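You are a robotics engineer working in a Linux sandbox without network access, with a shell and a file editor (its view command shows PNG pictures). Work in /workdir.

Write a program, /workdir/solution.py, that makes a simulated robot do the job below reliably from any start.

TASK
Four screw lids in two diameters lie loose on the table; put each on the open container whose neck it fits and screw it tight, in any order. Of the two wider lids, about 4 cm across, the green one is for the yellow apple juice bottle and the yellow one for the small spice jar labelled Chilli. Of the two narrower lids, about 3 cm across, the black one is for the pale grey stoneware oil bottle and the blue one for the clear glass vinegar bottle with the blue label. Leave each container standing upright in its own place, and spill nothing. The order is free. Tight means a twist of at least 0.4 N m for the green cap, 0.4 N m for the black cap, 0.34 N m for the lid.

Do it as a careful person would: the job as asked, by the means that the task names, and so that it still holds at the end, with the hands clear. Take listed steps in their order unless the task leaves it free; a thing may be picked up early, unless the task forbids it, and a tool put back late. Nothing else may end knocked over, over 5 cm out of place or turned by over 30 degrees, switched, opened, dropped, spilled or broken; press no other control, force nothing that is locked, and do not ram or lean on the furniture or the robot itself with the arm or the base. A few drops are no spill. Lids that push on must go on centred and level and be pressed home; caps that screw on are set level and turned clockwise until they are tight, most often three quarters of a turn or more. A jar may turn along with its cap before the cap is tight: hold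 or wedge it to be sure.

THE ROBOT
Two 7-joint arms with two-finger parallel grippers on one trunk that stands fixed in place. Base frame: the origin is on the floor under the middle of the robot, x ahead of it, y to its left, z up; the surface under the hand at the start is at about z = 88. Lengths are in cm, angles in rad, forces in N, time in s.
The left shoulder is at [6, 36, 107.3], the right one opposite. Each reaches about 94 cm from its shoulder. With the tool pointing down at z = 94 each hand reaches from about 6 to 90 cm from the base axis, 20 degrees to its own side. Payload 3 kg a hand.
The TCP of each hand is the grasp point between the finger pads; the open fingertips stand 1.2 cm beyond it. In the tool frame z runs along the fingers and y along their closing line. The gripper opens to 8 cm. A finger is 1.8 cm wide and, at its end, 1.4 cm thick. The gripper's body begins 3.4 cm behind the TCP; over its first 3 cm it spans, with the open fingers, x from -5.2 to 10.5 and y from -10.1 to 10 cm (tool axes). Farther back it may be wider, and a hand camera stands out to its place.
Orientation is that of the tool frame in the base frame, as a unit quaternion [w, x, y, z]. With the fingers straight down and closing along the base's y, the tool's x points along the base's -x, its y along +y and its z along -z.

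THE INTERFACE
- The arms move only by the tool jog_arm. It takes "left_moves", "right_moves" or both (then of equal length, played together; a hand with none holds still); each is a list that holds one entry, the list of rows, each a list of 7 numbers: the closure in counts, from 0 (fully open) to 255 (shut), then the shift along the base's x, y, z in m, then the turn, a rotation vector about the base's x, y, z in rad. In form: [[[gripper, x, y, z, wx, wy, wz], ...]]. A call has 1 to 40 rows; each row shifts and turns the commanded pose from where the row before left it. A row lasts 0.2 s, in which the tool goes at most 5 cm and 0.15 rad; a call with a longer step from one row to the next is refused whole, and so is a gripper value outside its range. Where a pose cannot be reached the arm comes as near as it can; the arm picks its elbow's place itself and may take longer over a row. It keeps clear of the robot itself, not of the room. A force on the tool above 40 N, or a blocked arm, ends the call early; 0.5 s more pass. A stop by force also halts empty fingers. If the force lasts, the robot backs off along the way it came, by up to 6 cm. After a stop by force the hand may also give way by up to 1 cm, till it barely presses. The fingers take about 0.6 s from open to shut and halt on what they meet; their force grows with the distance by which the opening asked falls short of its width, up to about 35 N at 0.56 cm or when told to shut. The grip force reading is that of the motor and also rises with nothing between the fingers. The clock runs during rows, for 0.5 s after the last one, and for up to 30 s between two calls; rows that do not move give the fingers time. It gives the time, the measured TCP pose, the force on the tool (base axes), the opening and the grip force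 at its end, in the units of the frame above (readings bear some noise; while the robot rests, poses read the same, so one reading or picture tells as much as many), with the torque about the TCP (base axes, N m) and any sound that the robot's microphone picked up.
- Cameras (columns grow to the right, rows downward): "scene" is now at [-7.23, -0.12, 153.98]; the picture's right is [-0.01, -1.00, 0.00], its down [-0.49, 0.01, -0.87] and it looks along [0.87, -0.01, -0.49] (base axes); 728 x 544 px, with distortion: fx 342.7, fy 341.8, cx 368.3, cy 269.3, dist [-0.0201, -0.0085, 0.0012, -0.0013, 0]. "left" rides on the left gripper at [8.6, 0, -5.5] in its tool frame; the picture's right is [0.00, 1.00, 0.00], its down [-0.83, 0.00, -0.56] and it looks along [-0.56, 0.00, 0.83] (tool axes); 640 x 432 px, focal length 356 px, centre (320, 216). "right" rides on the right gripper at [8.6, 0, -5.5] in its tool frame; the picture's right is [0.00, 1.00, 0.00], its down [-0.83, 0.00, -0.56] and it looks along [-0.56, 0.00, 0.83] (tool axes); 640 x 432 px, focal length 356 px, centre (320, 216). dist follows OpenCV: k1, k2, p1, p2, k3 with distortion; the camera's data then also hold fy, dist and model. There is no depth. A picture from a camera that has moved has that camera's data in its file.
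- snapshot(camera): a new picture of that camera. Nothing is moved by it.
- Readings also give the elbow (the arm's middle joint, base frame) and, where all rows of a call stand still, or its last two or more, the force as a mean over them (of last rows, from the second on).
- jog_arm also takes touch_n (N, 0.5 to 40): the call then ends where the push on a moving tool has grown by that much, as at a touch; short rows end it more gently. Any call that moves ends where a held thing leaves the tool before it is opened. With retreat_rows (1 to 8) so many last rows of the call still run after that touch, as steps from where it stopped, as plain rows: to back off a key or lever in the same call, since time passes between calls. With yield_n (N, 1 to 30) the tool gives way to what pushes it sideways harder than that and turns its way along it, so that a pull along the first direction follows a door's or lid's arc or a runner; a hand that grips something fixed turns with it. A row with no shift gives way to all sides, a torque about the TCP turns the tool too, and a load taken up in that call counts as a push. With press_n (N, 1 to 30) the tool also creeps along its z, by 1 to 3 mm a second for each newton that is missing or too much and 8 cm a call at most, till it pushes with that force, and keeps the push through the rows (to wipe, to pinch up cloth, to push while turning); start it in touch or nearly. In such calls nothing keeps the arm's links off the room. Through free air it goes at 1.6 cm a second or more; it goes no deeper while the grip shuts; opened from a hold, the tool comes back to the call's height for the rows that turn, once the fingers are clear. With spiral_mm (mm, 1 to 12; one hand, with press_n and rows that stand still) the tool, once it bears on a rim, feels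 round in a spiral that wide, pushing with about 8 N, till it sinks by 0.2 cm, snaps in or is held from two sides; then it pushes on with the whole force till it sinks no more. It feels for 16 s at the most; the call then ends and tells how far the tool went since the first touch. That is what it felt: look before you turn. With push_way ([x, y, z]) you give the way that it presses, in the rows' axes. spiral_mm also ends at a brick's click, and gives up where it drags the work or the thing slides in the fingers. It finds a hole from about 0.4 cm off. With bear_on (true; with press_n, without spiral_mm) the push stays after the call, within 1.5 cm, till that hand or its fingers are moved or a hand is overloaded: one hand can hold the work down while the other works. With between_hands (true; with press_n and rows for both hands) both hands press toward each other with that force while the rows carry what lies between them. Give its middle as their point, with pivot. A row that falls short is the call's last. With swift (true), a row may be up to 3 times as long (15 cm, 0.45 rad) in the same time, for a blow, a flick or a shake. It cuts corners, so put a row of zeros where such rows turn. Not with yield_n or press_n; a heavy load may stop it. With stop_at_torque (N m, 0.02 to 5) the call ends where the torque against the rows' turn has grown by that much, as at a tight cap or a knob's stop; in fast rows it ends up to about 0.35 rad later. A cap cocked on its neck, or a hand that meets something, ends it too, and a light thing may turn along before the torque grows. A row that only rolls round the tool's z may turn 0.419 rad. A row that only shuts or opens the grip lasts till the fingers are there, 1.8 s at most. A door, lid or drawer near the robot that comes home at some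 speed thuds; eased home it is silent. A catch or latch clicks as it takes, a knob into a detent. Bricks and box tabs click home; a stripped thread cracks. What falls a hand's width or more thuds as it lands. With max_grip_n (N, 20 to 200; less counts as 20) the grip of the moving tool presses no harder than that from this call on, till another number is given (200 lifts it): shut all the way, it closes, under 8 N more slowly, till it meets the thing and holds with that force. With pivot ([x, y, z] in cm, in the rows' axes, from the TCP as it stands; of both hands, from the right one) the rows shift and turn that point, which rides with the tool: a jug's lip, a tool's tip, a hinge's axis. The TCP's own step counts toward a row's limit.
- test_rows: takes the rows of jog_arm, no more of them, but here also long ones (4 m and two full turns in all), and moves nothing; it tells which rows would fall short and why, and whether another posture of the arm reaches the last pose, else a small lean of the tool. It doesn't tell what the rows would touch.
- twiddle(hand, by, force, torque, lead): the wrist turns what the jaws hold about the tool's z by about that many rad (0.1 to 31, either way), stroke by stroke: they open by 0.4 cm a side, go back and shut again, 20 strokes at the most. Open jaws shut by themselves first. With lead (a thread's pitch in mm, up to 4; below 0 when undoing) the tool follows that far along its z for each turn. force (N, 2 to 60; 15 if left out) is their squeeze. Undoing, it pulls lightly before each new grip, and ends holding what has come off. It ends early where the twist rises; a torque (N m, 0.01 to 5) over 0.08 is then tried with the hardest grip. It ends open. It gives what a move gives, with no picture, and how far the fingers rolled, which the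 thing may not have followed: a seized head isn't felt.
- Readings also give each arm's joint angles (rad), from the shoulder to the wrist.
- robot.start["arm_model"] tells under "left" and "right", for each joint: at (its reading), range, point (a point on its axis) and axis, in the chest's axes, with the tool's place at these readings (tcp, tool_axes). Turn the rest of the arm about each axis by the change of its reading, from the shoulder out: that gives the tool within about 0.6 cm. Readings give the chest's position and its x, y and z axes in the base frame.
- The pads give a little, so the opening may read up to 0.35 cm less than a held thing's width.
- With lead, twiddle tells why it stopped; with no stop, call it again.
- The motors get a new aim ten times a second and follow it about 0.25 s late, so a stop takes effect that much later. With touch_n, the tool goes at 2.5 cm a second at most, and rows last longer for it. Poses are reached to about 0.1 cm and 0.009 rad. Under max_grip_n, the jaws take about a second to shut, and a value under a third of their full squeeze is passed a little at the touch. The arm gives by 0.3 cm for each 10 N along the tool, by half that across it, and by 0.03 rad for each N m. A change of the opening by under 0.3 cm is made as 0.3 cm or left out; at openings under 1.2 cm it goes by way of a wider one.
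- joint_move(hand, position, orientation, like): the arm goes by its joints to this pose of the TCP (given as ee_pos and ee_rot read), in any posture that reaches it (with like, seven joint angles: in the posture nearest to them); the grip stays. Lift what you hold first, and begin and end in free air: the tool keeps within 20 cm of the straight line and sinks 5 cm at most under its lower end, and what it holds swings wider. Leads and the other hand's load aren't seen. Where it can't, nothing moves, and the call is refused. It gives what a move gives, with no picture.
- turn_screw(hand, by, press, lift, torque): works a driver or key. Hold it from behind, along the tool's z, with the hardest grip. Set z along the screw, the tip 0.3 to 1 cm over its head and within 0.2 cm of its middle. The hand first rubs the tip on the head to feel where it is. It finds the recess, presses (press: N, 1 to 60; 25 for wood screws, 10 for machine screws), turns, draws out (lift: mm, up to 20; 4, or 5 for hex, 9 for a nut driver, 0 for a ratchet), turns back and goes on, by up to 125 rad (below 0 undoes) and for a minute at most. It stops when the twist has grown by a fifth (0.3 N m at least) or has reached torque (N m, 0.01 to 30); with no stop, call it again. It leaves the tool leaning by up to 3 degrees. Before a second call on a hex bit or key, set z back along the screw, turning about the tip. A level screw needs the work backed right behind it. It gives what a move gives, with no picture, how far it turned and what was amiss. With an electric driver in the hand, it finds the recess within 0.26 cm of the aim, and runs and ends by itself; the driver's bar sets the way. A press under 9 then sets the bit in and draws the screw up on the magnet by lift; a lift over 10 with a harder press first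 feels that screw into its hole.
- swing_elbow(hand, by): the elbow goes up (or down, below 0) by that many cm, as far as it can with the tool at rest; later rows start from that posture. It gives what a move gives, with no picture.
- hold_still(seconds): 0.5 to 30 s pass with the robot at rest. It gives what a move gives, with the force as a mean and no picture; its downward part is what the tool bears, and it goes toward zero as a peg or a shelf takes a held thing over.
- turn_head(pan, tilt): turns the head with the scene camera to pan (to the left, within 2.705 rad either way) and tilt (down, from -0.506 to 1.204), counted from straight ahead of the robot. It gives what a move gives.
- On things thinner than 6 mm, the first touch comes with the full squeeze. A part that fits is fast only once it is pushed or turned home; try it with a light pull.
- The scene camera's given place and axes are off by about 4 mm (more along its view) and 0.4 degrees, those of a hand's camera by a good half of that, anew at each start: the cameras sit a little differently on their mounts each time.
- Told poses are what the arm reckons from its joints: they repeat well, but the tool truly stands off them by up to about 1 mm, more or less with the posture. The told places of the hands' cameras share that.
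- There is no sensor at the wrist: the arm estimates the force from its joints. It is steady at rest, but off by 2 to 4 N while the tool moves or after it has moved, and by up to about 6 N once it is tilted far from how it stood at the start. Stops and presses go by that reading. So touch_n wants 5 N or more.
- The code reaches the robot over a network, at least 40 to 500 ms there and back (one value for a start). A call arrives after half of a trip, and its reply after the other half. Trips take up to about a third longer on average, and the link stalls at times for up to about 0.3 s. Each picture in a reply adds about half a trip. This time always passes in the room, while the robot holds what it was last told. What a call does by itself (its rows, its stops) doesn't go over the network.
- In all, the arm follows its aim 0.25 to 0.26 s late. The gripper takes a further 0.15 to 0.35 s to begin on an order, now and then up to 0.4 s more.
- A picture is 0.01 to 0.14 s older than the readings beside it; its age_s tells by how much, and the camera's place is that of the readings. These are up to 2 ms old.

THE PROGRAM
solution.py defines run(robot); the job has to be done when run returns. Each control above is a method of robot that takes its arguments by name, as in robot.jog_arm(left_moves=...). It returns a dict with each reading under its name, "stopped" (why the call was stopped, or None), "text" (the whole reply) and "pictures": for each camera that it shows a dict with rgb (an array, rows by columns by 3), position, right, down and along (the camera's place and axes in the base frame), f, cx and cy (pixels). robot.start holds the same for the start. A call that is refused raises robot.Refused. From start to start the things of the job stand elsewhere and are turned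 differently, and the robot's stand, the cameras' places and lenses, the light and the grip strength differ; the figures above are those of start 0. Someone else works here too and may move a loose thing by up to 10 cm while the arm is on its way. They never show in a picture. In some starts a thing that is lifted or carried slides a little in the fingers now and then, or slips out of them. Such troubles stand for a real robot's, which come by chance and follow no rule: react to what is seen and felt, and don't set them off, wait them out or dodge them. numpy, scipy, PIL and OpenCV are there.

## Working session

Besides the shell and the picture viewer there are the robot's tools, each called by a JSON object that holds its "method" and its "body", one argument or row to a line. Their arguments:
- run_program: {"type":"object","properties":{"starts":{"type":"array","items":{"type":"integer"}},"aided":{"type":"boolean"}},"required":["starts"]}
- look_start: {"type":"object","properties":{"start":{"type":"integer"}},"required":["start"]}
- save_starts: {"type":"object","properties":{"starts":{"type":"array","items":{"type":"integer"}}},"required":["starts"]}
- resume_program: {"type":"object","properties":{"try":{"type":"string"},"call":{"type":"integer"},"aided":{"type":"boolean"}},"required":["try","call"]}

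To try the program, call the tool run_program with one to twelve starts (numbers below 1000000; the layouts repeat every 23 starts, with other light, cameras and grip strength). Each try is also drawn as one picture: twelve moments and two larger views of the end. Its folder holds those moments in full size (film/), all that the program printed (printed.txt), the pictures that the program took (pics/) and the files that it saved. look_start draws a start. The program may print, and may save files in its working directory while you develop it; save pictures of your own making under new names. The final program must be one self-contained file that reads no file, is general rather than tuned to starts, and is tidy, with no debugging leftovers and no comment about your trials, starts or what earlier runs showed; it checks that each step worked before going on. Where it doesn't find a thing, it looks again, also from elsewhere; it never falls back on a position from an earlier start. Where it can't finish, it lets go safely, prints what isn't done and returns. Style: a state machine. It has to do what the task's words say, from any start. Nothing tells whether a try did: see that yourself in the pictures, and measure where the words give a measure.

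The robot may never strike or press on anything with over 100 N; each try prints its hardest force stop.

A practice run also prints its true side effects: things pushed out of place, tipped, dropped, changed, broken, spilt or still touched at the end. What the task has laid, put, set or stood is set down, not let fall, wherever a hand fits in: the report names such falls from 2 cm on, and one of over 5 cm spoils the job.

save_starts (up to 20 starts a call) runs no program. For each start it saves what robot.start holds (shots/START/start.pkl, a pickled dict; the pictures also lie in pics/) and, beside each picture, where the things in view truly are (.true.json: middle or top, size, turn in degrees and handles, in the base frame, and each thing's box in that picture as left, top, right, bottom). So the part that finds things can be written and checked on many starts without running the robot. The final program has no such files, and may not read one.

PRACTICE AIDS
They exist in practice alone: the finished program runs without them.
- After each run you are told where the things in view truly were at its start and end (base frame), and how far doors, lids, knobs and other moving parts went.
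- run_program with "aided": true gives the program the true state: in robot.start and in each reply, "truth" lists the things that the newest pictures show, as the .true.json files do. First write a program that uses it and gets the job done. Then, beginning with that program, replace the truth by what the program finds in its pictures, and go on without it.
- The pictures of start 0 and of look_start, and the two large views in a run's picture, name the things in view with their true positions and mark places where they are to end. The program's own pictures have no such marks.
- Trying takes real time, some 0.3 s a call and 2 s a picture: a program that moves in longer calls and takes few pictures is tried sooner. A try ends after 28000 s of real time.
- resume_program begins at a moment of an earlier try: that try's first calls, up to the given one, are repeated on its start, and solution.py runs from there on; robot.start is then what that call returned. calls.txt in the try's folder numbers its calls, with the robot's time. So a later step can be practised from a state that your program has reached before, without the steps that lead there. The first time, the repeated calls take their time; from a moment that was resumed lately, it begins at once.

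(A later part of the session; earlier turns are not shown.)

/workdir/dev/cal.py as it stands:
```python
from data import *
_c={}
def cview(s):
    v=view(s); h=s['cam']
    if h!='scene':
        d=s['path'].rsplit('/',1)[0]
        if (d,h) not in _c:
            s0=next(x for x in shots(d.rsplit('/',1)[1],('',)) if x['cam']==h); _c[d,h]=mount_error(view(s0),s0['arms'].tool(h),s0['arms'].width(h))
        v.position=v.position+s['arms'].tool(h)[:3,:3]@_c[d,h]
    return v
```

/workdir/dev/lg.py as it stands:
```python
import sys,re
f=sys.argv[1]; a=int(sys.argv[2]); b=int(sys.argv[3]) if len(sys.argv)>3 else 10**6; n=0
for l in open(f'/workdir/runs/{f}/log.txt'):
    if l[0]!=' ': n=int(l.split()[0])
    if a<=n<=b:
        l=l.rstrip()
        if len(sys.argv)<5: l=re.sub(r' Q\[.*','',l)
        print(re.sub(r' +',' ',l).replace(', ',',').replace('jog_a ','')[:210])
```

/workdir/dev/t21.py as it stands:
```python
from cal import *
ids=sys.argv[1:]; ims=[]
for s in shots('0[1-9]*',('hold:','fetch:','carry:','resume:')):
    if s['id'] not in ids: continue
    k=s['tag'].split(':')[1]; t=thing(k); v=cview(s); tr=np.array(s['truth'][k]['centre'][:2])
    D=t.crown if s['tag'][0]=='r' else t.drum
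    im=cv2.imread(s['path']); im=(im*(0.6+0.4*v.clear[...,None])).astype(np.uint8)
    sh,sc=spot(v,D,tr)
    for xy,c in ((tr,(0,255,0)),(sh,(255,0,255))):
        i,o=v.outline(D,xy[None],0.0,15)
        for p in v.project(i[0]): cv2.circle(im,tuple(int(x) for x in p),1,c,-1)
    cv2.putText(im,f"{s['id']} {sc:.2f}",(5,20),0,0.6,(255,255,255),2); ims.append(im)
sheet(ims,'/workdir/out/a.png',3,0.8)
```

```bash
cd /workdir/dev; export OMP_NUM_THREADS=1 OPENBLAS_NUM_THREADS=1; python3 t21.py $(grep -a 'snap.*hold:vin' ../runs/022_start12[48]/log.txt | sed -E 's/.*022_start([0-9]+).log.txt:([0-9]+).*/022\/\1\/\2/'); python3 - <<'E'
import re
L=[l for l in open('/workdir/runs/022_start130/log.txt') if l[0]!=' ']
for i,l in enumerate(L):
    if ' release ' in l and all(' release jog_a l' in x for x in L[i:i+9]):
        for x in L[i-1:i+19]: print(re.sub(r' F\[.*?(Q\[.*)',r' \1',re.sub(' +',' ',x.rstrip())).replace(', ',',')[:150])
        break
E
r=022_start134; n=$(grep -n 'held thing' ../runs/$r/log.txt | cut -d: -f2 | cut -d' ' -f1); python3 lg.py $r $((n)) $((n+2)) | cut -c1-110
```

```text
189 t424 tighten jog_a l g255 n3 d[0. 0. 0.] w-0.08 -> [63.99,-13.39,98.41] Q[0.4,0.8,0.3,1.2,0.0,1.2,-1.4]
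190 t426 release jog_a l g67 n3 d[0. 0. 0.] w0.00 -> [64.0,-13.39,98.4] Q[0.4,0.8,0.3,1.2,0.0,1.2,-1.4]
191 t429 release jog_a l g67 n16 d[ 0. 0. 21.6] w0.00 -> [63.88,-13.36,115.07] Q[0.5,0.9,0.3,0.5,0.0,1.7,-1.4]
192 t430 release jog_a l g67 n5 d[ 0.12 -0.03 4.93] w0.00 -> [63.86,-13.32,115.22] Q[0.5,0.9,0.3,0.5,0.0,1.7,-1.4]
193 t431 release jog_a l g67 n5 d[ 0.14 -0.07 4.78] w-0.00 -> [63.86,-13.26,115.35] Q[0.5,0.9,0.3,0.5,0.0,1.7,-1.4]
194 t432 release jog_a l g67 n5 d[ 0.14 -0.13 4.65] w-0.00 -> [63.77,-13.14,115.49] Q[0.5,0.9,0.3,0.5,0.0,1.7,-1.4]
195 t433 release jog_a l g67 n5 d[0. 0. 4.51] w0.00 -> [63.64,-13.15,115.9] Q[0.5,0.9,0.3,0.5,0.0,1.7,-1.4]
196 t434 release jog_a l g67 n4 d[0.13 0.01 4.1 ] w0.00 -> [63.6,-13.07,116.08] Q[0.5,0.9,0.3,0.5,0.0,1.7,-1.4]
197 t434 release jog_a l g67 n4 d[ 0.17 -0.07 3.92] w-0.00 -> [63.46,-12.96,116.39] Q[0.5,0.9,0.3,0.5,0.0,1.7,-1.4]
198 t436 release jog_a l g67 n4 d[ 0.31 -0.18 3.61] w-0.00 -> [63.47,-12.96,116.48] Q[0.5,0.9,0.3,0.5,0.0,1.7,-1.4]
199 t436 release jog_a l g67 n4 d[0. 0. 3.52] w0.00 -> [63.32,-12.91,116.74] Q[0.5,0.9,0.3,0.5,0.0,1.7,-1.4]
200 t437 release jog_a l g67 n4 d[ 0.15 -0.05 3.26] w0.00 -> [63.3,-12.8,116.9] Q[0.5,0.9,0.3,0.5,0.0,1.7,-1.4]
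201 t438 release jog_a l g67 n4 d[ 0.17 -0.16 3.1 ] w-0.01 -> [63.18,-12.82,117.14] Q[0.5,0.9,0.3,0.5,0.0,1.7,-1.4]
202 t439 release jog_a l g67 n3 d[ 0.29 -0.14 2.86] w-0.01 -> [63.2,-12.74,117.31] Q[0.5,0.9,0.3,0.5,0.0,1.7,-1.4]
203 t440 release jog_a l g67 n3 d[0. 0. 2.69] w0.00 -> [63.01,-12.61,117.87] Q[0.5,0.9,0.3,0.5,0.0,1.7,-1.4]
204 t441 release jog_a l g67 n3 d[ 0.19 -0.13 2.13] w0.00 -> [62.98,-12.59,117.98] Q[0.5,0.9,0.3,0.5,0.0,1.7,-1.4]
205 t442 release jog_a l g67 n3 d[ 0.22 -0.15 2.02] w0.00 -> [62.95,-12.54,118.15] Q[0.5,0.9,0.3,0.5,0.0,1.7,-1.4]
206 t444 release joint l -> [57.5,14.82,134.8] Q[0.2,0.0,0.2,1.3,0.0,1.7,-1.0]
207 t447 release joint l -> [36.13,38.2,131.9] Q[0.0,-0.8,-0.1,2.2,0.1,1.6,-0.7]
208 t448 release jog_a r g0 n3 d[0. 0. 0.] w0.00 -> [63.53,-13.58,93.77] Q[-0.1,0.4,0.4,2.4,2.7,1.1,0.0]
143 t356 fetch:blue r g255 n22 d[ 0. 0. 30.42] w0.00 -> [49.84,-18.06,119.08] F[-1.1,0.8,1.0] T-0.02 w1.97/0.1
 blue [60.0,-15.0,89.0] tilt 2 yaw -86.0
144 t358 release r g89 n3 d[0. 0. 0.] w0.00 -> [49.84,-18.06,119.07] F[-1.4,0.3,0.4] T-0.02 w5.17/0.0 
 blue [59.7,-15.0,88.9] tilt 0 yaw -86.0
145 t361 release joint r -> [44.82,-29.34,126.82] F[-1.1,0.2,0.7] T0.11 w5.17/0.1 
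```

View /workdir/out/a.png

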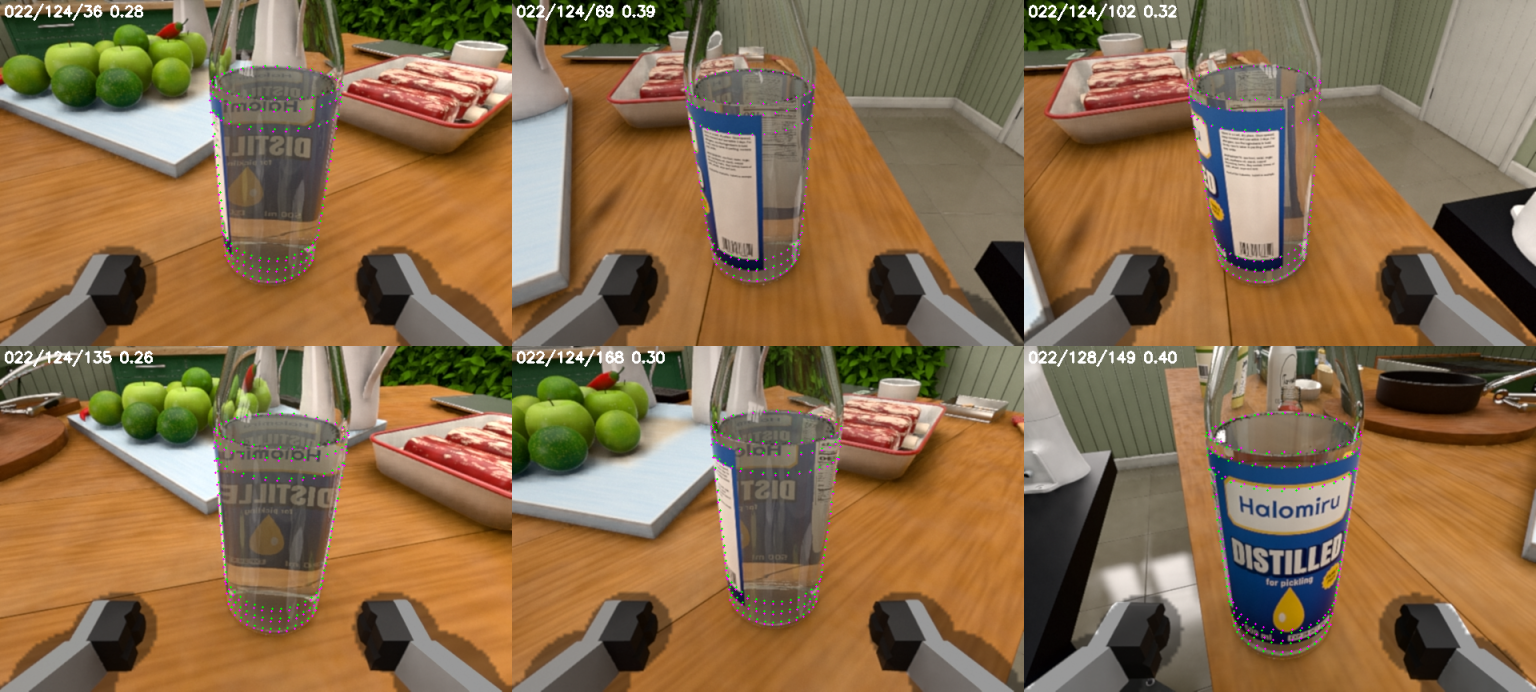

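```bash
cd /workdir/dev; wc -l parts/*; cat parts/10_head.py parts/20_things.py
```

```text
   30 parts/10_head.py
  129 parts/20_things.py
  170 parts/30_kin.py
  372 parts/40_plan.py
  242 parts/50_see.py
  104 parts/60_arms.py
  405 parts/70_job.py
 1452 total
"""Screw four loose lids onto their containers with a two-armed robot.

One hand holds a container from the side while the other sets the lid on it
and turns it tight. A container that the two hands cannot share where it
stands is moved to a free spot first and put back afterwards. The job is a
state machine (class Job); any setback leads through RELEASE to a new survey.

Lengths are in cm, angles in rad, and poses are 4 x 4 matrices in the base frame.
"""
from contextlib import suppress
from copy import deepcopy
from dataclasses import dataclass, replace
from enum import Enum, auto
from functools import cache
from itertools import islice, product

import cv2
import numpy as np
from scipy import ndimage
from scipy.spatial.transform import Rotation

TABLE = 88.0
HANDS = ("left", "right")
OTHER = {"left": "right", "right": "left"}


class Setback(Exception):
    """A step did not work out as planned."""


# ---------------------------------------------------------------- the things

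@dataclass
class Drum:
    """What the cameras see of a thing: an upright cylinder between two heights over the table.

    `colour` is that of its top, `bands` are the heights of lines round its side, and `neck` is
    a second drum whose edges show in a close view.
    """
    radius: float
    low: float
    high: float
    colour: str
    side_colours: tuple = ()
    bands: tuple = ()
    neck: "Drum" = None

    def lifted(self, height):
        return replace(self, low=self.low + height, high=self.high + height)


@dataclass(eq=False)
class Thing:
    """A round thing on the table; its profile lists (height, radius) upwards."""
    name: str
    profile: tuple
    drum: Drum
    xy: np.ndarray = None
    home: np.ndarray = None
    handled: bool = False       # whether the robot may have moved it since it was last seen

    @property
    def look(self):
        return self.drum

    def seen_at(self, xy):
        self.xy, self.handled = xy, False

    @property
    def height(self):
        return self.profile[-1][0]

    @property
    def radius(self):
        return self.profile[0][1]

    def radius_at(self, height):
        return np.interp(height, *np.transpose(self.profile))

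    @property
    def top(self):
        """Height and diameter of the part that is gripped from above."""
        return self.profile[-1][0], 2 * self.profile[-1][1]

    def cylinders(self):
        """Rows of (x, y, radius, top z) that enclose the thing."""
        levels = np.arange(self.profile[1][0], self.height, 1.5)
        rows = [(self.radius_at(h), min(h + 1.5, self.height)) for h in levels]
        rows += [(self.radius, self.profile[1][0]), (self.top[1] / 2, self.top[0])]
        return [(*self.xy, radius, TABLE + height) for radius, height in rows]


@dataclass(eq=False)
class Lid(Thing):
    upside_down: bool = False

    @property
    def top(self):
        return self.height, 2 * self.radius


@dataclass(eq=False)
class Container(Thing):
    lid: Lid = None
    collar: Drum = None
    hold_height: float = 8.3
    capped: bool = False
    turned: float = 0.0
    tight: bool = False
    failures: int = 0

    @property
    def top(self):
        if self.capped:
            return self.height + 0.4, 2 * self.lid.radius
        return super().top

    @property
    def away(self):
        return self.xy is not None and np.linalg.norm(self.xy - self.home) > 2.0

    def seen_at(self, xy):
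        """Its own place is where it first stood, or where someone else has put it since."""
        if self.xy is None or not (self.handled or self.away) and np.linalg.norm(xy - self.xy) > 2.0:
            self.home = xy
        super().seen_at(xy)

    @property
    def crown(self):
        """The drum of its lid on the neck."""
        return self.lid.drum.lifted(self.height + 0.4 - self.lid.height)

    @property
    def look(self):
        """The drum by which it is known; a wide lid hides the top of the body."""
        return self.crown if self.capped and self.lid.radius > 0.8 * self.radius else self.drum


def make_containers():
    def lid(colour, radius, height, *side_colours):
        return Lid(f"{colour} lid", ((0, radius), (height, radius - 0.1)),
                   Drum(radius, 0.05, height, colour, side_colours))

    return [
        Container("oil bottle", ((0, 3.6), (11, 3.6), (13, 2.9), (16, 1.3), (21.3, 1.3)),
                  Drum(3.6, 0.3, 11.0, "pale", ("grey",)),
                  lid=lid("black", 1.6, 1.6, "dark"), collar=Drum(1.6, 19.7, 20.0, "black")),
        Container("apple juice bottle", ((0, 3.4), (13.5, 3.4), (17.5, 1.7), (19.8, 1.7)),
                  Drum(3.4, 0.7, 13.3, "juice", ("pale", "green"), (3.6, 4.35, 10.8, 11.6)),
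                  lid=lid("green", 2.0, 1.6), collar=Drum(2.0, 18.3, 18.6, "green")),
        Container("vinegar bottle", ((0, 3.3), (13, 3.3), (19, 1.3), (23.3, 1.3)),
                  Drum(3.3, 2.0, 12.5, "grey", ("pale", "blue"), (0.95, 2.95, 11.45, 12.35, 12.85)),
                  lid=lid("blue", 1.6, 1.8), collar=Drum(1.58, 21.6, 21.9, "blue")),
        Container("spice jar", ((0, 2.15), (7.3, 2.15), (8.2, 1.68), (10, 1.68)),
                  Drum(2.12, 0.4, 7.2, "red", ("pale",), (5.75,), Drum(1.7, 9.3, 9.9, "grey", (), (10.15,))),
                  lid=lid("yellow", 1.95, 1.8), hold_height=5.7),
    ]
```

```bash
cd /workdir/dev; cat parts/70_job.py
```

```text
# ---------------------------------------------------------------- the job

FOUND = 0.45                # the least match that counts as seeing a thing in a survey
SURE = 0.55                 # a poorer match calls for views from elsewhere
IN_PLACE = 1.5              # a thing farther than this from a place is not at it
LOOK_HEIGHT = 6.5           # a hand takes its last look from this far above its grip
SUNK = 0.55                 # a lid that has found the neck lies at least this far below the rim
LEAD = 0.055                # a lid sinks this far per rad
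TIGHT = ((4, 0.5), (7, 0.38))   # so many last steps with this mean twist (N m) leave a lid tight
LEAST_TURN = 3.0            # a lid that stops sooner sits cocked
MOST_TURN = 8.0             # a lid that does not stop by then has missed the thread
MOST_FAILURES = 5           # for each container
MOST_SETBACKS = 25
MOST_CARRIES = 24


class State(Enum):
    SURVEY = auto()
    CHOOSE = auto()
    CARRY = auto()
    PUT_DOWN = auto()
    FETCH = auto()
    FLIP = auto()
    HOLD = auto()
    SEAT = auto()
    RESUME = auto()
    SCREW = auto()
    TIGHTEN = auto()
    UNSCREW = auto()
    RELEASE = auto()
    GIVE_UP = auto()
    DONE = auto()


class Job:
    """The state machine: each state is a method of the same name that returns the next state."""

    def __init__(self, robot):
        self.arms = Arms(robot)
        self.layout = Layout()
        self.container = None                   # the one that is being worked on
        self.step = None                        # the Route or Teamwork that is being carried out
        self.routes = dict.fromkeys(HANDS)      # the route that each hand is on
        self.held = dict.fromkeys(HANDS)        # the route on which each hand took what it holds
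        self.seated = None                      # the pose for gripping the lid on the neck
        self.carries = 0

    def run(self):
        state, setbacks = State.SURVEY, 0
        self.arms.call("turn_head", pan=0, tilt=0.8)
        while state is not State.DONE:
            try:
                state = getattr(self, state.name.lower())()
            except Setback as setback:
                print(f"{state.name}: {setback}")
                setbacks += 1
                if self.container:
                    self.container.failures += 1
                self.layout.shunned += [route for route in self.routes.values() if route]
                state = State.RELEASE if setbacks < MOST_SETBACKS else State.GIVE_UP
        self.report()

    def report(self):
        for container in self.layout.containers:
            if not container.tight:
                print(f"Not done: the {container.lid.name} is not tight on the {container.name}.")
            if container.away:
                print(f"Not done: the {container.name} is not back in its place.")

    # -- looking

    def find_things(self, views):
        """Place every thing that is not in a hand or on a neck; returns the poorest match."""
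        layout = self.layout
        layout.front = table_front(views)
        places = GRID[(GRID_X > layout.front) & (GRID_X < 85)][:, abs(GRID_Y) < 65].reshape(-1, 2)
        in_hand = [route.target for route in self.held.values() if route]
        loose = [each.lid for each in layout.containers if not each.capped and each.lid not in in_hand]
        poorest = 1.0
        for thing in layout.containers + loose:
            xy, score = search(views, thing.look, places, thing.xy)
            poorest = min(poorest, score)
            if score > FOUND:
                thing.seen_at(sharpen(views, thing.look, xy, 0.3))
                for view in views:
                    view.hide(thing)
            elif thing in loose:
                thing.xy = None
        layout.clutter_gap = clutter_gap(views, layout)
        return poorest

    def locate(self, hand, thing, drum):
        """A close look at a thing that should stand where the plan has it."""
        view = self.arms.close_view(hand)
        xy, score = spot(view, drum, thing.xy)
        if score < 0.14 or np.linalg.norm(xy - thing.xy) > IN_PLACE:
            raise Setback(f"the {thing.name} is no longer where it was")
        thing.xy = xy
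        if isinstance(thing, Lid):
            thing.upside_down = shows_inside(view, thing)
        return xy

    def aim(self, route):
        """The pose that sets the lid, as it lies in the fingers, level on the rim of its container."""
        container, tool, view = route.target, self.arms.tool(route.hand), self.arms.close_view(route.hand)
        level = rot("z", np.arctan2(tool[1, 0], tool[0, 0]))
        drop = grip_height(container.lid, route.lean) - TABLE
        upright = pose(tool[:3, 3] - (0, 0, drop), level)
        lid = find_held_lid(view, container.lid, upright)
        slide, tilt = (np.linalg.norm(part) for part in difference(upright, lid))
        if slide > 0.7 or tilt > 0.15:
            raise Setback(f"the {container.lid.name} has slid in the fingers")
        rim = pose([*find_neck(view, container), TABLE + container.height], level)
        return rim @ np.linalg.inv(lid) @ tool, rim[:3, 3] + (0, 0, drop)

    # -- getting in and out

    def swing(self, hand, goal):
        """Take an arm through free air to a posture; the robot may refuse one way and take another."""
        planner, other_arm = Planner(self.layout, 0.0), self.arms.balls(OTHER[hand])
        for attempt in range(12):
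            start = self.arms.joints(hand)
            waypoints = planner.waypoints(hand, start, goal, other_arm)
            middle = next(islice(waypoints, attempt, None), (start + goal) / 2)
            if self.arms.swing(hand, middle) and self.arms.swing(hand, goal):
                return
        raise Setback(f"the {hand} arm finds no way to its next posture")

    def enter(self, route):
        try:
            self.swing(route.hand, route.entry)
        except Setback:
            self.layout.shunned.append(route)
            raise
        self.routes[route.hand] = route

    def leave(self, hand):
        """Back away from whatever the hand is at, rise and park."""
        arms, route, tool = self.arms, self.routes[hand], self.arms.tool(hand)
        if route:
            top = route.poses[0]
            if route.from_the_side:
                back = tool[:3, 2] * ((top[:3, 3] - tool[:3, 3]) @ tool[:3, 2])
                arms.move(hand, shifted(tool, back), tolerance=0.4)
                arms.move(hand, raised(top, tool[2, 3]), tolerance=0.4)
                tool = top
            arms.move(hand, raised(tool, top[2, 3]), step=1.5, tolerance=2.0)
            self.routes[hand] = None
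        self.swing(hand, PARKED)

    # -- gripping

    def take(self, route, drum):
        """Come down on a thing and grip it from above; returns the pose of the grip."""
        hand, tool = route.hand, route.poses[1]
        self.arms.grip(hand, route.opening)
        self.enter(route)
        self.arms.move(hand, shifted(tool, (0, 0, LOOK_HEIGHT)), tolerance=0.4)
        tool = pose([*self.locate(hand, route.target, drum), tool[2, 3]], tool[:3, :3])
        self.arms.move(hand, shifted(tool, (0, 0, 2.5)))
        self.arms.move(hand, tool, step=0.6)
        self.shut(route)
        return tool

    def shut(self, route):
        self.held[route.hand] = route
        self.arms.grip(route.hand, 0)
        self.check_grip(route.hand)

    def gripping(self, hand):
        route = self.held[hand]
        return route is not None and abs(self.arms.width(hand) + 0.12 - route.width) < 0.45

    def has_loose_lid(self, hand):
        return self.gripping(hand) and self.held[hand].target.xy is None

    def check_grip(self, hand):
        if not self.gripping(hand):
            raise Setback(f"the {hand} hand does not have the {self.held[hand].target.name} in its grip")

    def let_go(self, hand):
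        self.arms.grip(hand, self.held[hand].opening)
        self.held[hand] = None

    # -- turning

    def twist(self):
        """The torque between the two hands about the lid's axis."""
        screwing, holding = (self.arms.twist(route.hand, self.seated[:2, 3])
                             for route in (self.step.screw, self.step.hold))
        return (screwing - holding) / 2

    def regrip(self, ahead=0.0):
        """Take the lid anew, so far into a stroke; returns the twist that is read with no load."""
        route = self.step.screw
        self.let_go(route.hand)
        slack = self.twist()
        position = self.seated[:3, 3] - (0, 0, np.clip(LEAD * self.container.turned, 0, 0.25))
        self.arms.move(route.hand, pose(position, rot("z", -ahead) @ self.seated[:3, :3]))
        slack = (slack + self.twist()) / 2
        self.shut(route)
        return slack

    def turn(self, angle, lead=LEAD, **options):
        """Turn the lid clockwise; returns why that stopped early, if it did."""
        hand = self.step.screw.hand
        before = self.arms.tool(hand)
        stopped = self.arms.jog(hand, (0, 0, -lead * angle), (0, 0, -angle), int(abs(angle) / 0.07) + 1,
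                                pivot=[*(self.seated - before)[:2, 3].tolist(), 0], **options)
        self.container.turned -= difference(before, self.arms.tool(hand))[1][2]
        for each in HANDS:
            self.check_grip(each)
        return stopped

    # -- the states

    def survey(self):
        """Find all things, if need be with more views from other postures."""
        for hand in HANDS:
            self.leave(hand)
        views = [self.arms.view(camera) for camera in ("scene", *HANDS)]
        for lookout in LOOKOUTS:
            if self.find_things(deepcopy(views)) > SURE:
                return State.CHOOSE
            for hand in HANDS:
                self.swing(hand, lookout)
                views += [self.arms.view(hand), self.arms.view("scene")]
                self.swing(hand, PARKED)
        self.find_things(deepcopy(views))
        for container in self.layout.containers:
            if container.xy is not None and container.lid.xy is None and not self.lid_in_hand(container.lid):
                container.capped |= match(views, container.crown, around(container.xy, 0.6, 0.2), 0.4).max() > 0.36
        return State.CHOOSE

    def lid_in_hand(self, lid):
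        return any(route and route.target is lid for route in self.held.values())

    def choose(self):
        """Free the hands first, then close what can be closed, and last put back what was moved."""
        layout = self.layout
        for hand, route in self.held.items():
            if route:
                self.step = first_plan(layout, lambda planner: planner.put_down(route))
                return State.PUT_DOWN if self.step else State.DONE
        hopeful = [each for each in layout.containers if each.xy is not None and each.failures < MOST_FAILURES]
        unfinished = [each for each in hopeful if not each.tight and (each.capped or each.lid.xy is not None)]
        self.container, self.step = next_step(layout, unfinished)
        if isinstance(self.step, Teamwork):
            return State.HOLD if self.container.capped else State.FETCH
        if self.step and self.carries < MOST_CARRIES:
            return State.CARRY
        for self.container in (each for each in layout.containers if each.away):
            self.step = first_plan(layout, lambda planner: planner.carry(self.container, self.container.home))
            if self.step and self.carries < MOST_CARRIES + 12:
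                return State.CARRY
        return State.DONE

    def carry(self):
        """Move a thing to another spot, just off the table."""
        route = self.step
        hand, thing = route.hand, route.target
        self.carries += 1
        capped = isinstance(thing, Container) and thing.capped
        lifted = shifted(self.take(route, thing.crown if capped else thing.drum), (0, 0, CARRY_LIFT))
        thing.handled = True
        self.arms.move(hand, lifted, step=0.4)
        for waypoint in route.poses[2:-1]:
            self.check_grip(hand)
            self.arms.move(hand, raised(waypoint, lifted[2, 3]), step=0.7, tolerance=0.3)
        self.check_grip(hand)
        return State.RELEASE

    def put_down(self):
        """Lay a lid that is still in a hand on a free spot."""
        route = self.step
        self.enter(route)
        self.arms.move(route.hand, shifted(route.poses[1], (0, 0, 2.5)), tolerance=0.4)
        self.arms.move(route.hand, shifted(route.poses[1], (0, 0, 0.15)), step=0.3, tolerance=0.5)
        self.let_go(route.hand)
        route.target.xy = route.poses[1][:2, 3]
        return State.SURVEY

    def fetch(self):
        """Pick up the lid and wait with it."""
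        route = self.step.fetch
        self.take(route, route.target.drum)
        route.target.xy = None
        self.leave(route.hand)
        self.check_grip(route.hand)
        return State.FLIP if route.target.upside_down else State.HOLD

    def flip(self):
        """Turn a lid that lay upside down by passing it to the other hand."""
        routes = first_plan(self.layout, lambda planner: planner.handover(self.step.fetch))
        if not routes:
            raise Setback(f"there is no way to turn the {self.container.lid.name} over")
        give, take = routes
        self.container.failures += 1
        self.arms.grip(take.hand, take.opening)
        for route in routes:
            self.enter(route)
            self.check_grip(give.hand)
            self.arms.move(route.hand, shifted(route.poses[1], -2.5 * route.poses[1][:3, 2]))
            self.arms.move(route.hand, route.poses[1], step=0.6)
        self.shut(take)
        self.let_go(give.hand)
        return State.RELEASE

    def hold(self):
        """Take the container from the side with the other hand."""
        route, container = self.step.hold, self.container
        hand, planned = route.hand, container.xy
        self.arms.grip(hand, route.opening)
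        self.enter(route)
        self.arms.move(hand, route.poses[1], tolerance=0.4)
        shift = (*(self.locate(hand, container, container.drum) - planned), 0)
        self.arms.move(hand, shifted(route.poses[1], shift))
        self.arms.move(hand, shifted(route.poses[2], shift), step=0.6)
        container.handled = True
        self.shut(route)
        return State.RESUME if container.capped else State.SEAT

    def seat(self):
        """Set the lid on the neck and press it lightly, feeling round for the neck if it does not sink."""
        route, container, arms = self.step.screw, self.container, self.arms
        hand = route.hand
        self.check_grip(hand)
        self.enter(route)
        arms.move(hand, pose([*container.xy, rim_height(container, route.lean) + 3.5], route.poses[1][:3, :3]))
        self.check_grip(hand)
        on_rim, grip = self.aim(route)
        arms.move(hand, shifted(on_rim, (0, 0, 1.5)))
        arms.move(hand, shifted(on_rim, (0, 0, 0.4)), step=0.4)
        for feel in ({"rest": 9, "press_n": 6}, {"rest": 2, "press_n": 8, "spiral_mm": 6}):
            arms.jog(hand, push_way=[0, 0, -1], **feel)
            self.check_grip(hand)
            moved = difference(on_rim, arms.tool(hand))[0]
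            if -moved[2] > SUNK:
                self.seated = pose(grip + moved, route.poses[1][:3, :3])
                self.held[hand], container.capped, container.turned = route, True, 0.0
                return State.SCREW
        raise Setback(f"the {container.lid.name} did not sink onto the neck")

    def resume(self):
        """Take hold of a lid that already sits on its neck."""
        self.seated = self.take(self.step.screw, self.container.crown)
        self.seated[2, 3] += 0.25
        return State.SCREW

    def screw(self):
        """Run the lid down by one stroke."""
        if self.turn(STROKE, stop_at_torque=0.35) or self.container.turned > MOST_TURN:
            return State.TIGHTEN
        self.regrip()
        return State.SCREW

    def tighten(self):
        """Turn on in small steps till the twist is reached or the fingers slip on the seated lid."""
        container = self.container
        slack, twists = self.regrip(), []
        for _ in range(12):
            self.turn(0.08, lead=0)
            twists.append(self.twist() - slack)
            if any(len(twists) >= steps and np.mean(twists[-steps:]) > twist for steps, twist in TIGHT):
                container.tight = container.turned > LEAST_TURN
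                return State.RELEASE if container.tight else State.UNSCREW
        if container.turned > MOST_TURN:
            return State.UNSCREW
        self.regrip()
        return State.SCREW

    def unscrew(self):
        """Turn back a lid that sits cocked or has missed the thread, and lift it off."""
        route, container = self.step.screw, self.container
        container.turned = min(container.turned, 5.0)
        while container.turned > -0.5:
            self.regrip(ahead=STROKE)
            self.turn(-STROKE)
        if not self.arms.jog(route.hand, (0, 0, 2), rows=6, touch_n=12):
            self.held[route.hand], container.capped = replace(route, target=container.lid), False
        raise Setback(f"the {container.lid.name} did not run down the thread")

    def release(self):
        """Withdraw the hands, the upper one first; only a loose lid stays in the fingers."""
        for hand in sorted(HANDS, key=lambda each: -self.arms.tool(each)[2, 3]):
            route, tool = self.held[hand], self.arms.tool(hand)
            if route is self.step and self.gripping(hand):
                self.arms.move(hand, raised(tool, route.poses[1][2, 3]), step=0.3, tolerance=0.3)
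                route.target.xy = tool[:2, 3]
            if route and not self.has_loose_lid(hand):
                self.let_go(hand)
            self.leave(hand)
        return State.SURVEY

    def give_up(self):
        """Open the fingers from whatever stands on the table."""
        for hand in HANDS:
            if self.held[hand] and not self.has_loose_lid(hand):
                with suppress(Setback):
                    self.let_go(hand)
        return State.DONE


def run(robot):
    Job(robot).run()
```

```bash
cd /workdir/dev; cat parts/50_see.py
```

```text
# ---------------------------------------------------------------- seeing

# Ranges of hue (degrees), saturation and brightness (as a share of the table's).
COLOURS = {
    "wood": ((24, 38), (0.5, 0.95), (0.35, 1.5)),
    "table": ((26, 38), (0.5, 0.95), (0.6, 1.5)),
    "green": ((66, 105), (0.35, 1.1), (0.3, 1.5)),
    "black": ((-400, 400), (-1, 0.33), (-1, 0.7)),
    "dark": ((-400, 400), (-1, 9), (-1, 0.27)),
    "yellow": ((38, 53), (0.5, 1.1), (0.8, 9)),
    "blue": ((205, 240), (0.25, 1.1), (0.3, 1.6)),
    "juice": ((43, 68), (0.2, 0.62), (0.6, 9)),
    "red": ((-12, 20), (0.55, 1.1), (0.3, 1.5)),
    "pale": ((-400, 400), (-1, 0.3), (0.75, 9)),
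    "grey": ((-400, 400), (-1, 0.47), (0.35, 1.0)),
}
COLOUR_SOFTNESS = (5, 0.12, 0.15)
PAD_CORNER = (0.88, 0.89, -0.46)   # of a shut finger's pad, in the tool frame
EDGE_ROUNDING = 0.06               # a lid's outline lies this far within its size


def ring(xy, radius, height, angles):
    """Points on level circles round upright axes; the arguments broadcast."""
    x, y = xy[..., :1] + radius * np.cos(angles), xy[..., 1:] + radius * np.sin(angles)
    return np.stack(np.broadcast_arrays(x, y, TABLE + height), -1)


class View:
    """A picture with its camera, its colour maps and the mask of what it shows unhidden."""

    def __init__(self, picture, robot_balls):
        self.camera = picture
        self.position = np.array(picture["position"])
        self.axes = np.array([picture["right"], picture["down"], picture["along"]])
        self.rgb = cv2.GaussianBlur(picture["rgb"].astype(np.float32) / 255, (0, 0), 0.8)
        hue, saturation, value = cv2.split(cv2.cvtColor(self.rgb, cv2.COLOR_RGB2HSV))
        wood = (abs(hue - 31) < 7) & (saturation > 0.5)
        brightness = np.percentile(value[wood], 60) if wood.sum() > 2000 else 0.6
        self.channels = ((hue + 60) % 360 - 60, saturation, value / brightness)
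        self.maps = {}
        self.clear = self.past(robot_balls)

    def past(self, balls):
        """The mask of the pixels whose rays miss all of these balls."""
        height, width = self.rgb.shape[:2]
        rows, columns = np.mgrid[2:height:4, 2:width:4]
        rays = np.dstack([columns - self.camera["cx"], rows - self.camera["cy"], 0 * rows + self.camera["f"]])
        rays = rays @ self.axes / np.linalg.norm(rays, axis=2, keepdims=True)
        centres = balls[:, :3] - self.position
        squared, radii = (centres ** 2).sum(1), balls[:, 3] + 0.3
        outside = squared > (radii + 1) ** 2
        missed = rays @ centres[outside].T < np.sqrt(squared[outside] - radii[outside] ** 2)
        return cv2.resize(missed.all(2).astype(np.float32), (width, height))

    def project(self, points):
        local = (points - self.position) @ self.axes.T
        x, y = np.clip(np.moveaxis(local[..., :2] / np.maximum(local[..., 2:], 1e-3), -1, 0), -2, 2)
        k1, k2, p1, p2, k3 = self.camera.get("dist", np.zeros(5))
        r2 = x * x + y * y
        gain = 1 + r2 * (k1 + r2 * (k2 + r2 * k3))
        x, y = x * gain + 2 * p1 * x * y + p2 * (r2 + 2 * x * x), y * gain + p1 * (r2 + 2 * y * y) + 2 * p2 * x * y
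        f = self.camera["f"]
        return np.stack([self.camera["cx"] + f * x, self.camera["cy"] + self.camera.get("fy", f) * y], -1)

    def colour(self, *names):
        """How well each pixel fits any of these colours, from 0 to 1."""
        for name in set(names) - set(self.maps):
            fits = [np.minimum(channel - low, high - channel) / softness + 0.5
                    for channel, (low, high), softness in zip(self.channels, COLOURS[name], COLOUR_SOFTNESS)]
            self.maps[name] = np.clip(np.min(fits, 0), 0, 1)
        return np.minimum(sum(self.maps[name] for name in names), 1)

    def sample(self, image, points):
        pixels = self.project(points).astype(np.float32)
        return cv2.remap(image, pixels, None, cv2.INTER_LINEAR, borderMode=cv2.BORDER_CONSTANT)

    def hide(self, thing):
        """Mask a thing, so that it is not taken for what lies behind it."""
        angles = np.linspace(0, 2 * np.pi, 24)
        circles = [self.project(ring(thing.xy, radius + 0.5, height, angles)) for height, radius in thing.profile]
        for pair in zip(circles, circles[1:]):
            cv2.fillConvexPoly(self.clear, cv2.convexHull(np.vstack(pair).astype(np.int32)), 0)

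    def outline(self, drum, places, band, count=7):
        """Points just inside and just outside a drum's outline as seen from here, for each place."""
        towards = self.position[:2] - places
        facing = np.arctan2(towards[:, 1:], towards[:, :1])
        edge = np.arccos(drum.radius / np.maximum(np.linalg.norm(towards, axis=1, keepdims=True), drum.radius))
        arc = np.linspace(-0.85, 0.85, count)
        side = np.arange(drum.low + 0.5, drum.high, 10 / count)
        angles = np.hstack([facing + np.pi + (np.pi - edge) * arc, facing + edge + 0 * side,
                            facing - edge + 0 * side] + [facing + edge * arc] * (1 + len(drum.bands)))
        heights = np.concatenate([0 * arc + drum.high, side, side, np.repeat((drum.low, *drum.bands), count)])
        return (ring(places, drum.radius + offset, heights, angles) for offset in (-band, band))

    def evidence(self, drum, places, band):
        """For each place: how well the drum's top and outline fit, and how much of each is in sight."""
        top = np.concatenate([ring(places, share * drum.radius, drum.high, np.arange(count) * 2 * np.pi / count)
                              for share, count in ((0.25, 3), (0.65, 7))], 1)
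        inner, outer = self.outline(replace(drum, bands=()), places, band)
        body = self.colour(drum.colour, *drum.side_colours)
        apart = 0.4 * (1 - self.sample(body, outer)) + 0.6 * self.sample(self.colour("wood"), outer)
        fits = (self.sample(self.colour(drum.colour), top), self.sample(body, inner) * apart)
        in_sight = (self.sample(self.clear, top), self.sample(self.clear, inner) * self.sample(self.clear, outer))
        return np.array([[(fit * seen).mean(1) for fit, seen in zip(fits, in_sight)],
                         [seen.mean(1) for seen in in_sight]])


def match(views, drum, places, band):
    """How well a drum at each place explains the views, from 0 to 1."""
    fit, in_sight = sum(view.evidence(drum, places, band) for view in views)
    return np.sqrt((fit / np.maximum(in_sight + 0.1, 0.7)).prod(0))


def around(centre, reach, step):
    offsets = np.arange(-reach, reach + step / 2, step)
    return centre + np.array(list(product(offsets, repeat=len(centre))))


def search(views, drum, places, expected=None):
    """The place that fits a drum best, and how well; the expected place is preferred."""
    scores = match(views, drum, places, 0.7)
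    candidates = [] if expected is None else [(expected, 1.3)]
    for _ in range(3):
        candidates.append((places[scores.argmax()], 1.0))
        scores[np.linalg.norm(places - places[scores.argmax()], axis=1) < 3] = 0
    found = []
    for rough, weight in candidates:
        near = around(rough, 1.2, 0.2)
        found.append((near[match(views, drum, near, 0.4).argmax()], weight * match(views, drum, near, 0.7).max()))
    return max(found, key=lambda pair: pair[1])


def table_cells(views):
    """For each view and cell of the grid: whether it is in sight, and whether it shows the bare table."""
    points = np.dstack([GRID, np.full(GRID.shape[:2], TABLE)])
    seen = np.array([view.sample(view.clear, points) > 0.9 for view in views])
    return seen, seen & np.array([view.sample(view.colour("table"), points) > 0.5 for view in views])


def table_front(views):
    """The x of the table's front edge."""
    seen, bare = table_cells(views)
    share = (bare | ~seen).all(0)[:, abs(GRID_Y) < 45].mean(1)
    return GRID_X[np.argmax(ndimage.minimum_filter1d(share, 3, origin=-1) > 0.6)]


def clutter_gap(views, layout):
    """For each cell, the distance to the nearest one that something foreign to the job covers."""
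    seen, bare = table_cells(views)
    covered = ~bare.any(0) & (GRID[..., 0] > layout.front + 2)
    for thing in layout.things:
        distance = np.linalg.norm(GRID - thing.xy, axis=-1)
        covered &= distance > thing.radius + np.where(seen.any(0), 2, thing.height)
    return ndimage.distance_transform_edt(~ndimage.binary_opening(covered, np.ones((2, 2))))


def edge_fit(views, drum, places, step):
    """How well the outline of a drum at each of these nearby places lies on edges in the views."""
    total = 0
    for view in views:
        distance = np.linalg.norm(view.position - (*places.mean(0), TABLE + drum.high))
        band = max(2 * distance / view.camera["f"], step)
        outlines = [view.outline(part, places, band, 15) for part in (drum, drum.neck) if part]
        inner, outer = (np.hstack(points) for points in zip(*outlines))
        contrast = np.linalg.norm(view.sample(view.rgb, inner) - view.sample(view.rgb, outer), axis=-1)
        total += (np.tanh(contrast / 0.25) * view.sample(view.clear, outer)).mean(1)
    return total


def sharpen(views, drum, xy, reach):
    """The nearby place at which a drum's outline fits the edges best."""
    for reach, step in ((reach, 0.1), (0.15, 0.03)):
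        places = around(xy, reach, step)
        xy = places[edge_fit(views, drum, places, step).argmax()]
    return xy


def spot(view, drum, xy):
    """Where a close view shows a drum that is expected near a place, and how clearly."""
    places = around(xy, 4, 0.08)
    scores = edge_fit([view], drum, places, 0.06) * match([view], drum, places, 0.45)
    scores /= 1 + 0.1 * np.linalg.norm(places - xy, axis=1)
    return sharpen([view], drum, places[scores.argmax()], 0.2), scores.max()


def shows_inside(view, lid):
    """Whether a close view looks into a lid: its far wall is then much darker than its near rim."""
    near = bearing(lid.xy, view.position) + np.linspace(-0.8, 0.8, 9)
    rim, wall = (view.sample(view.channels[2], ring(lid.xy[None], lid.radius * shares[:, None], lid.height, angles))
                 for shares, angles in ((np.linspace(0.7, 1, 10), near), (np.linspace(0.4, 0.7, 5), near + np.pi)))
    return wall.mean() < 0.66 * rim.mean(1).max()


def find_neck(view, container):
    """Where a view from above shows the neck of a container that the other hand holds."""
    collar = container.collar
    if collar is None:
        return sharpen([view], container.drum, container.xy, 0.5)
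    places = around(container.xy, 0.9, 0.03)
    angles = bearing(container.xy, view.position) + np.linspace(-1.7, 1.7, 31)
    inner, outer = (view.sample(view.colour(collar.colour), ring(places, collar.radius + offset, collar.low, angles))
                    for offset in (-0.12, 0.12))
    scores = (inner - outer).mean(1)
    return places[scores.argmax()] if scores.max() > 0.3 else container.xy


def find_held_lid(view, lid, upright):
    """The pose of a held lid's underside, which would be `upright` had the lid not slid in the fingers."""
    arc = np.linspace(-1.05, 1.05, 15)
    outward = np.c_[np.cos(np.r_[arc, arc + np.pi]), np.sin(np.r_[arc, arc + np.pi]), np.zeros(30)]
    heights, radii = np.repeat(lid.profile, 15, axis=0).T
    rims = (radii[:, None] - EDGE_ROUNDING) * outward + heights[:, None] * (0, 0, 1)
    best = np.zeros(3)
    for reach, step in ((0.9, 0.1), (0.15, 0.03)):
        slides = around(best, reach, step)
        turns = upright[:3, :3] @ rot("y", slides[:, 1] / 2)
        origins = upright[:3, 3] + slides * (1, 0, 1) @ upright[:3, :3].T
        inner, outer = (view.sample(view.rgb, (rims + offset * outward) @ turns.transpose(0, 2, 1) + origins[:, None])
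                        for offset in (-max(step, 0.07), max(step, 0.07)))
        scores = np.tanh(np.linalg.norm(inner - outer, axis=-1) / 0.15).mean(1) - abs(slides) @ (0.02, 0.15, 0.15)
        i = scores.argmax()
        best = slides[i]
    return pose(origins[i], turns[i])


def mount_error(view, tool, opening):
    """How far a hand's camera sits from its told place (tool axes), by the seams of the finger pads."""
    along = np.linspace(0.2, 1.5, 8)[:, None]
    seam = np.vstack([along * (0, 0, 1), along * (-1, 0, 0)]) + PAD_CORNER + (0, opening / 2, 0)
    grey = np.log(view.rgb.mean(2) + 0.05)
    error = np.zeros(3)
    for reach, step in ((0.96, 0.12), (0.16, 0.04), (0.06, 0.015)):
        errors = around(error, reach, step)
        contrast = 0
        for side, outward in product((1, -1), repeat=2):
            points = (seam + (0, outward * max(step, 0.05), 0)) * (1, side, 1) - errors[:, None]
            contrast += outward * view.sample(grey, points @ tool[:3, :3].T + tool[:3, 3])
        error = errors[np.tanh(contrast / 2).mean(1).argmax()]
    return error
```

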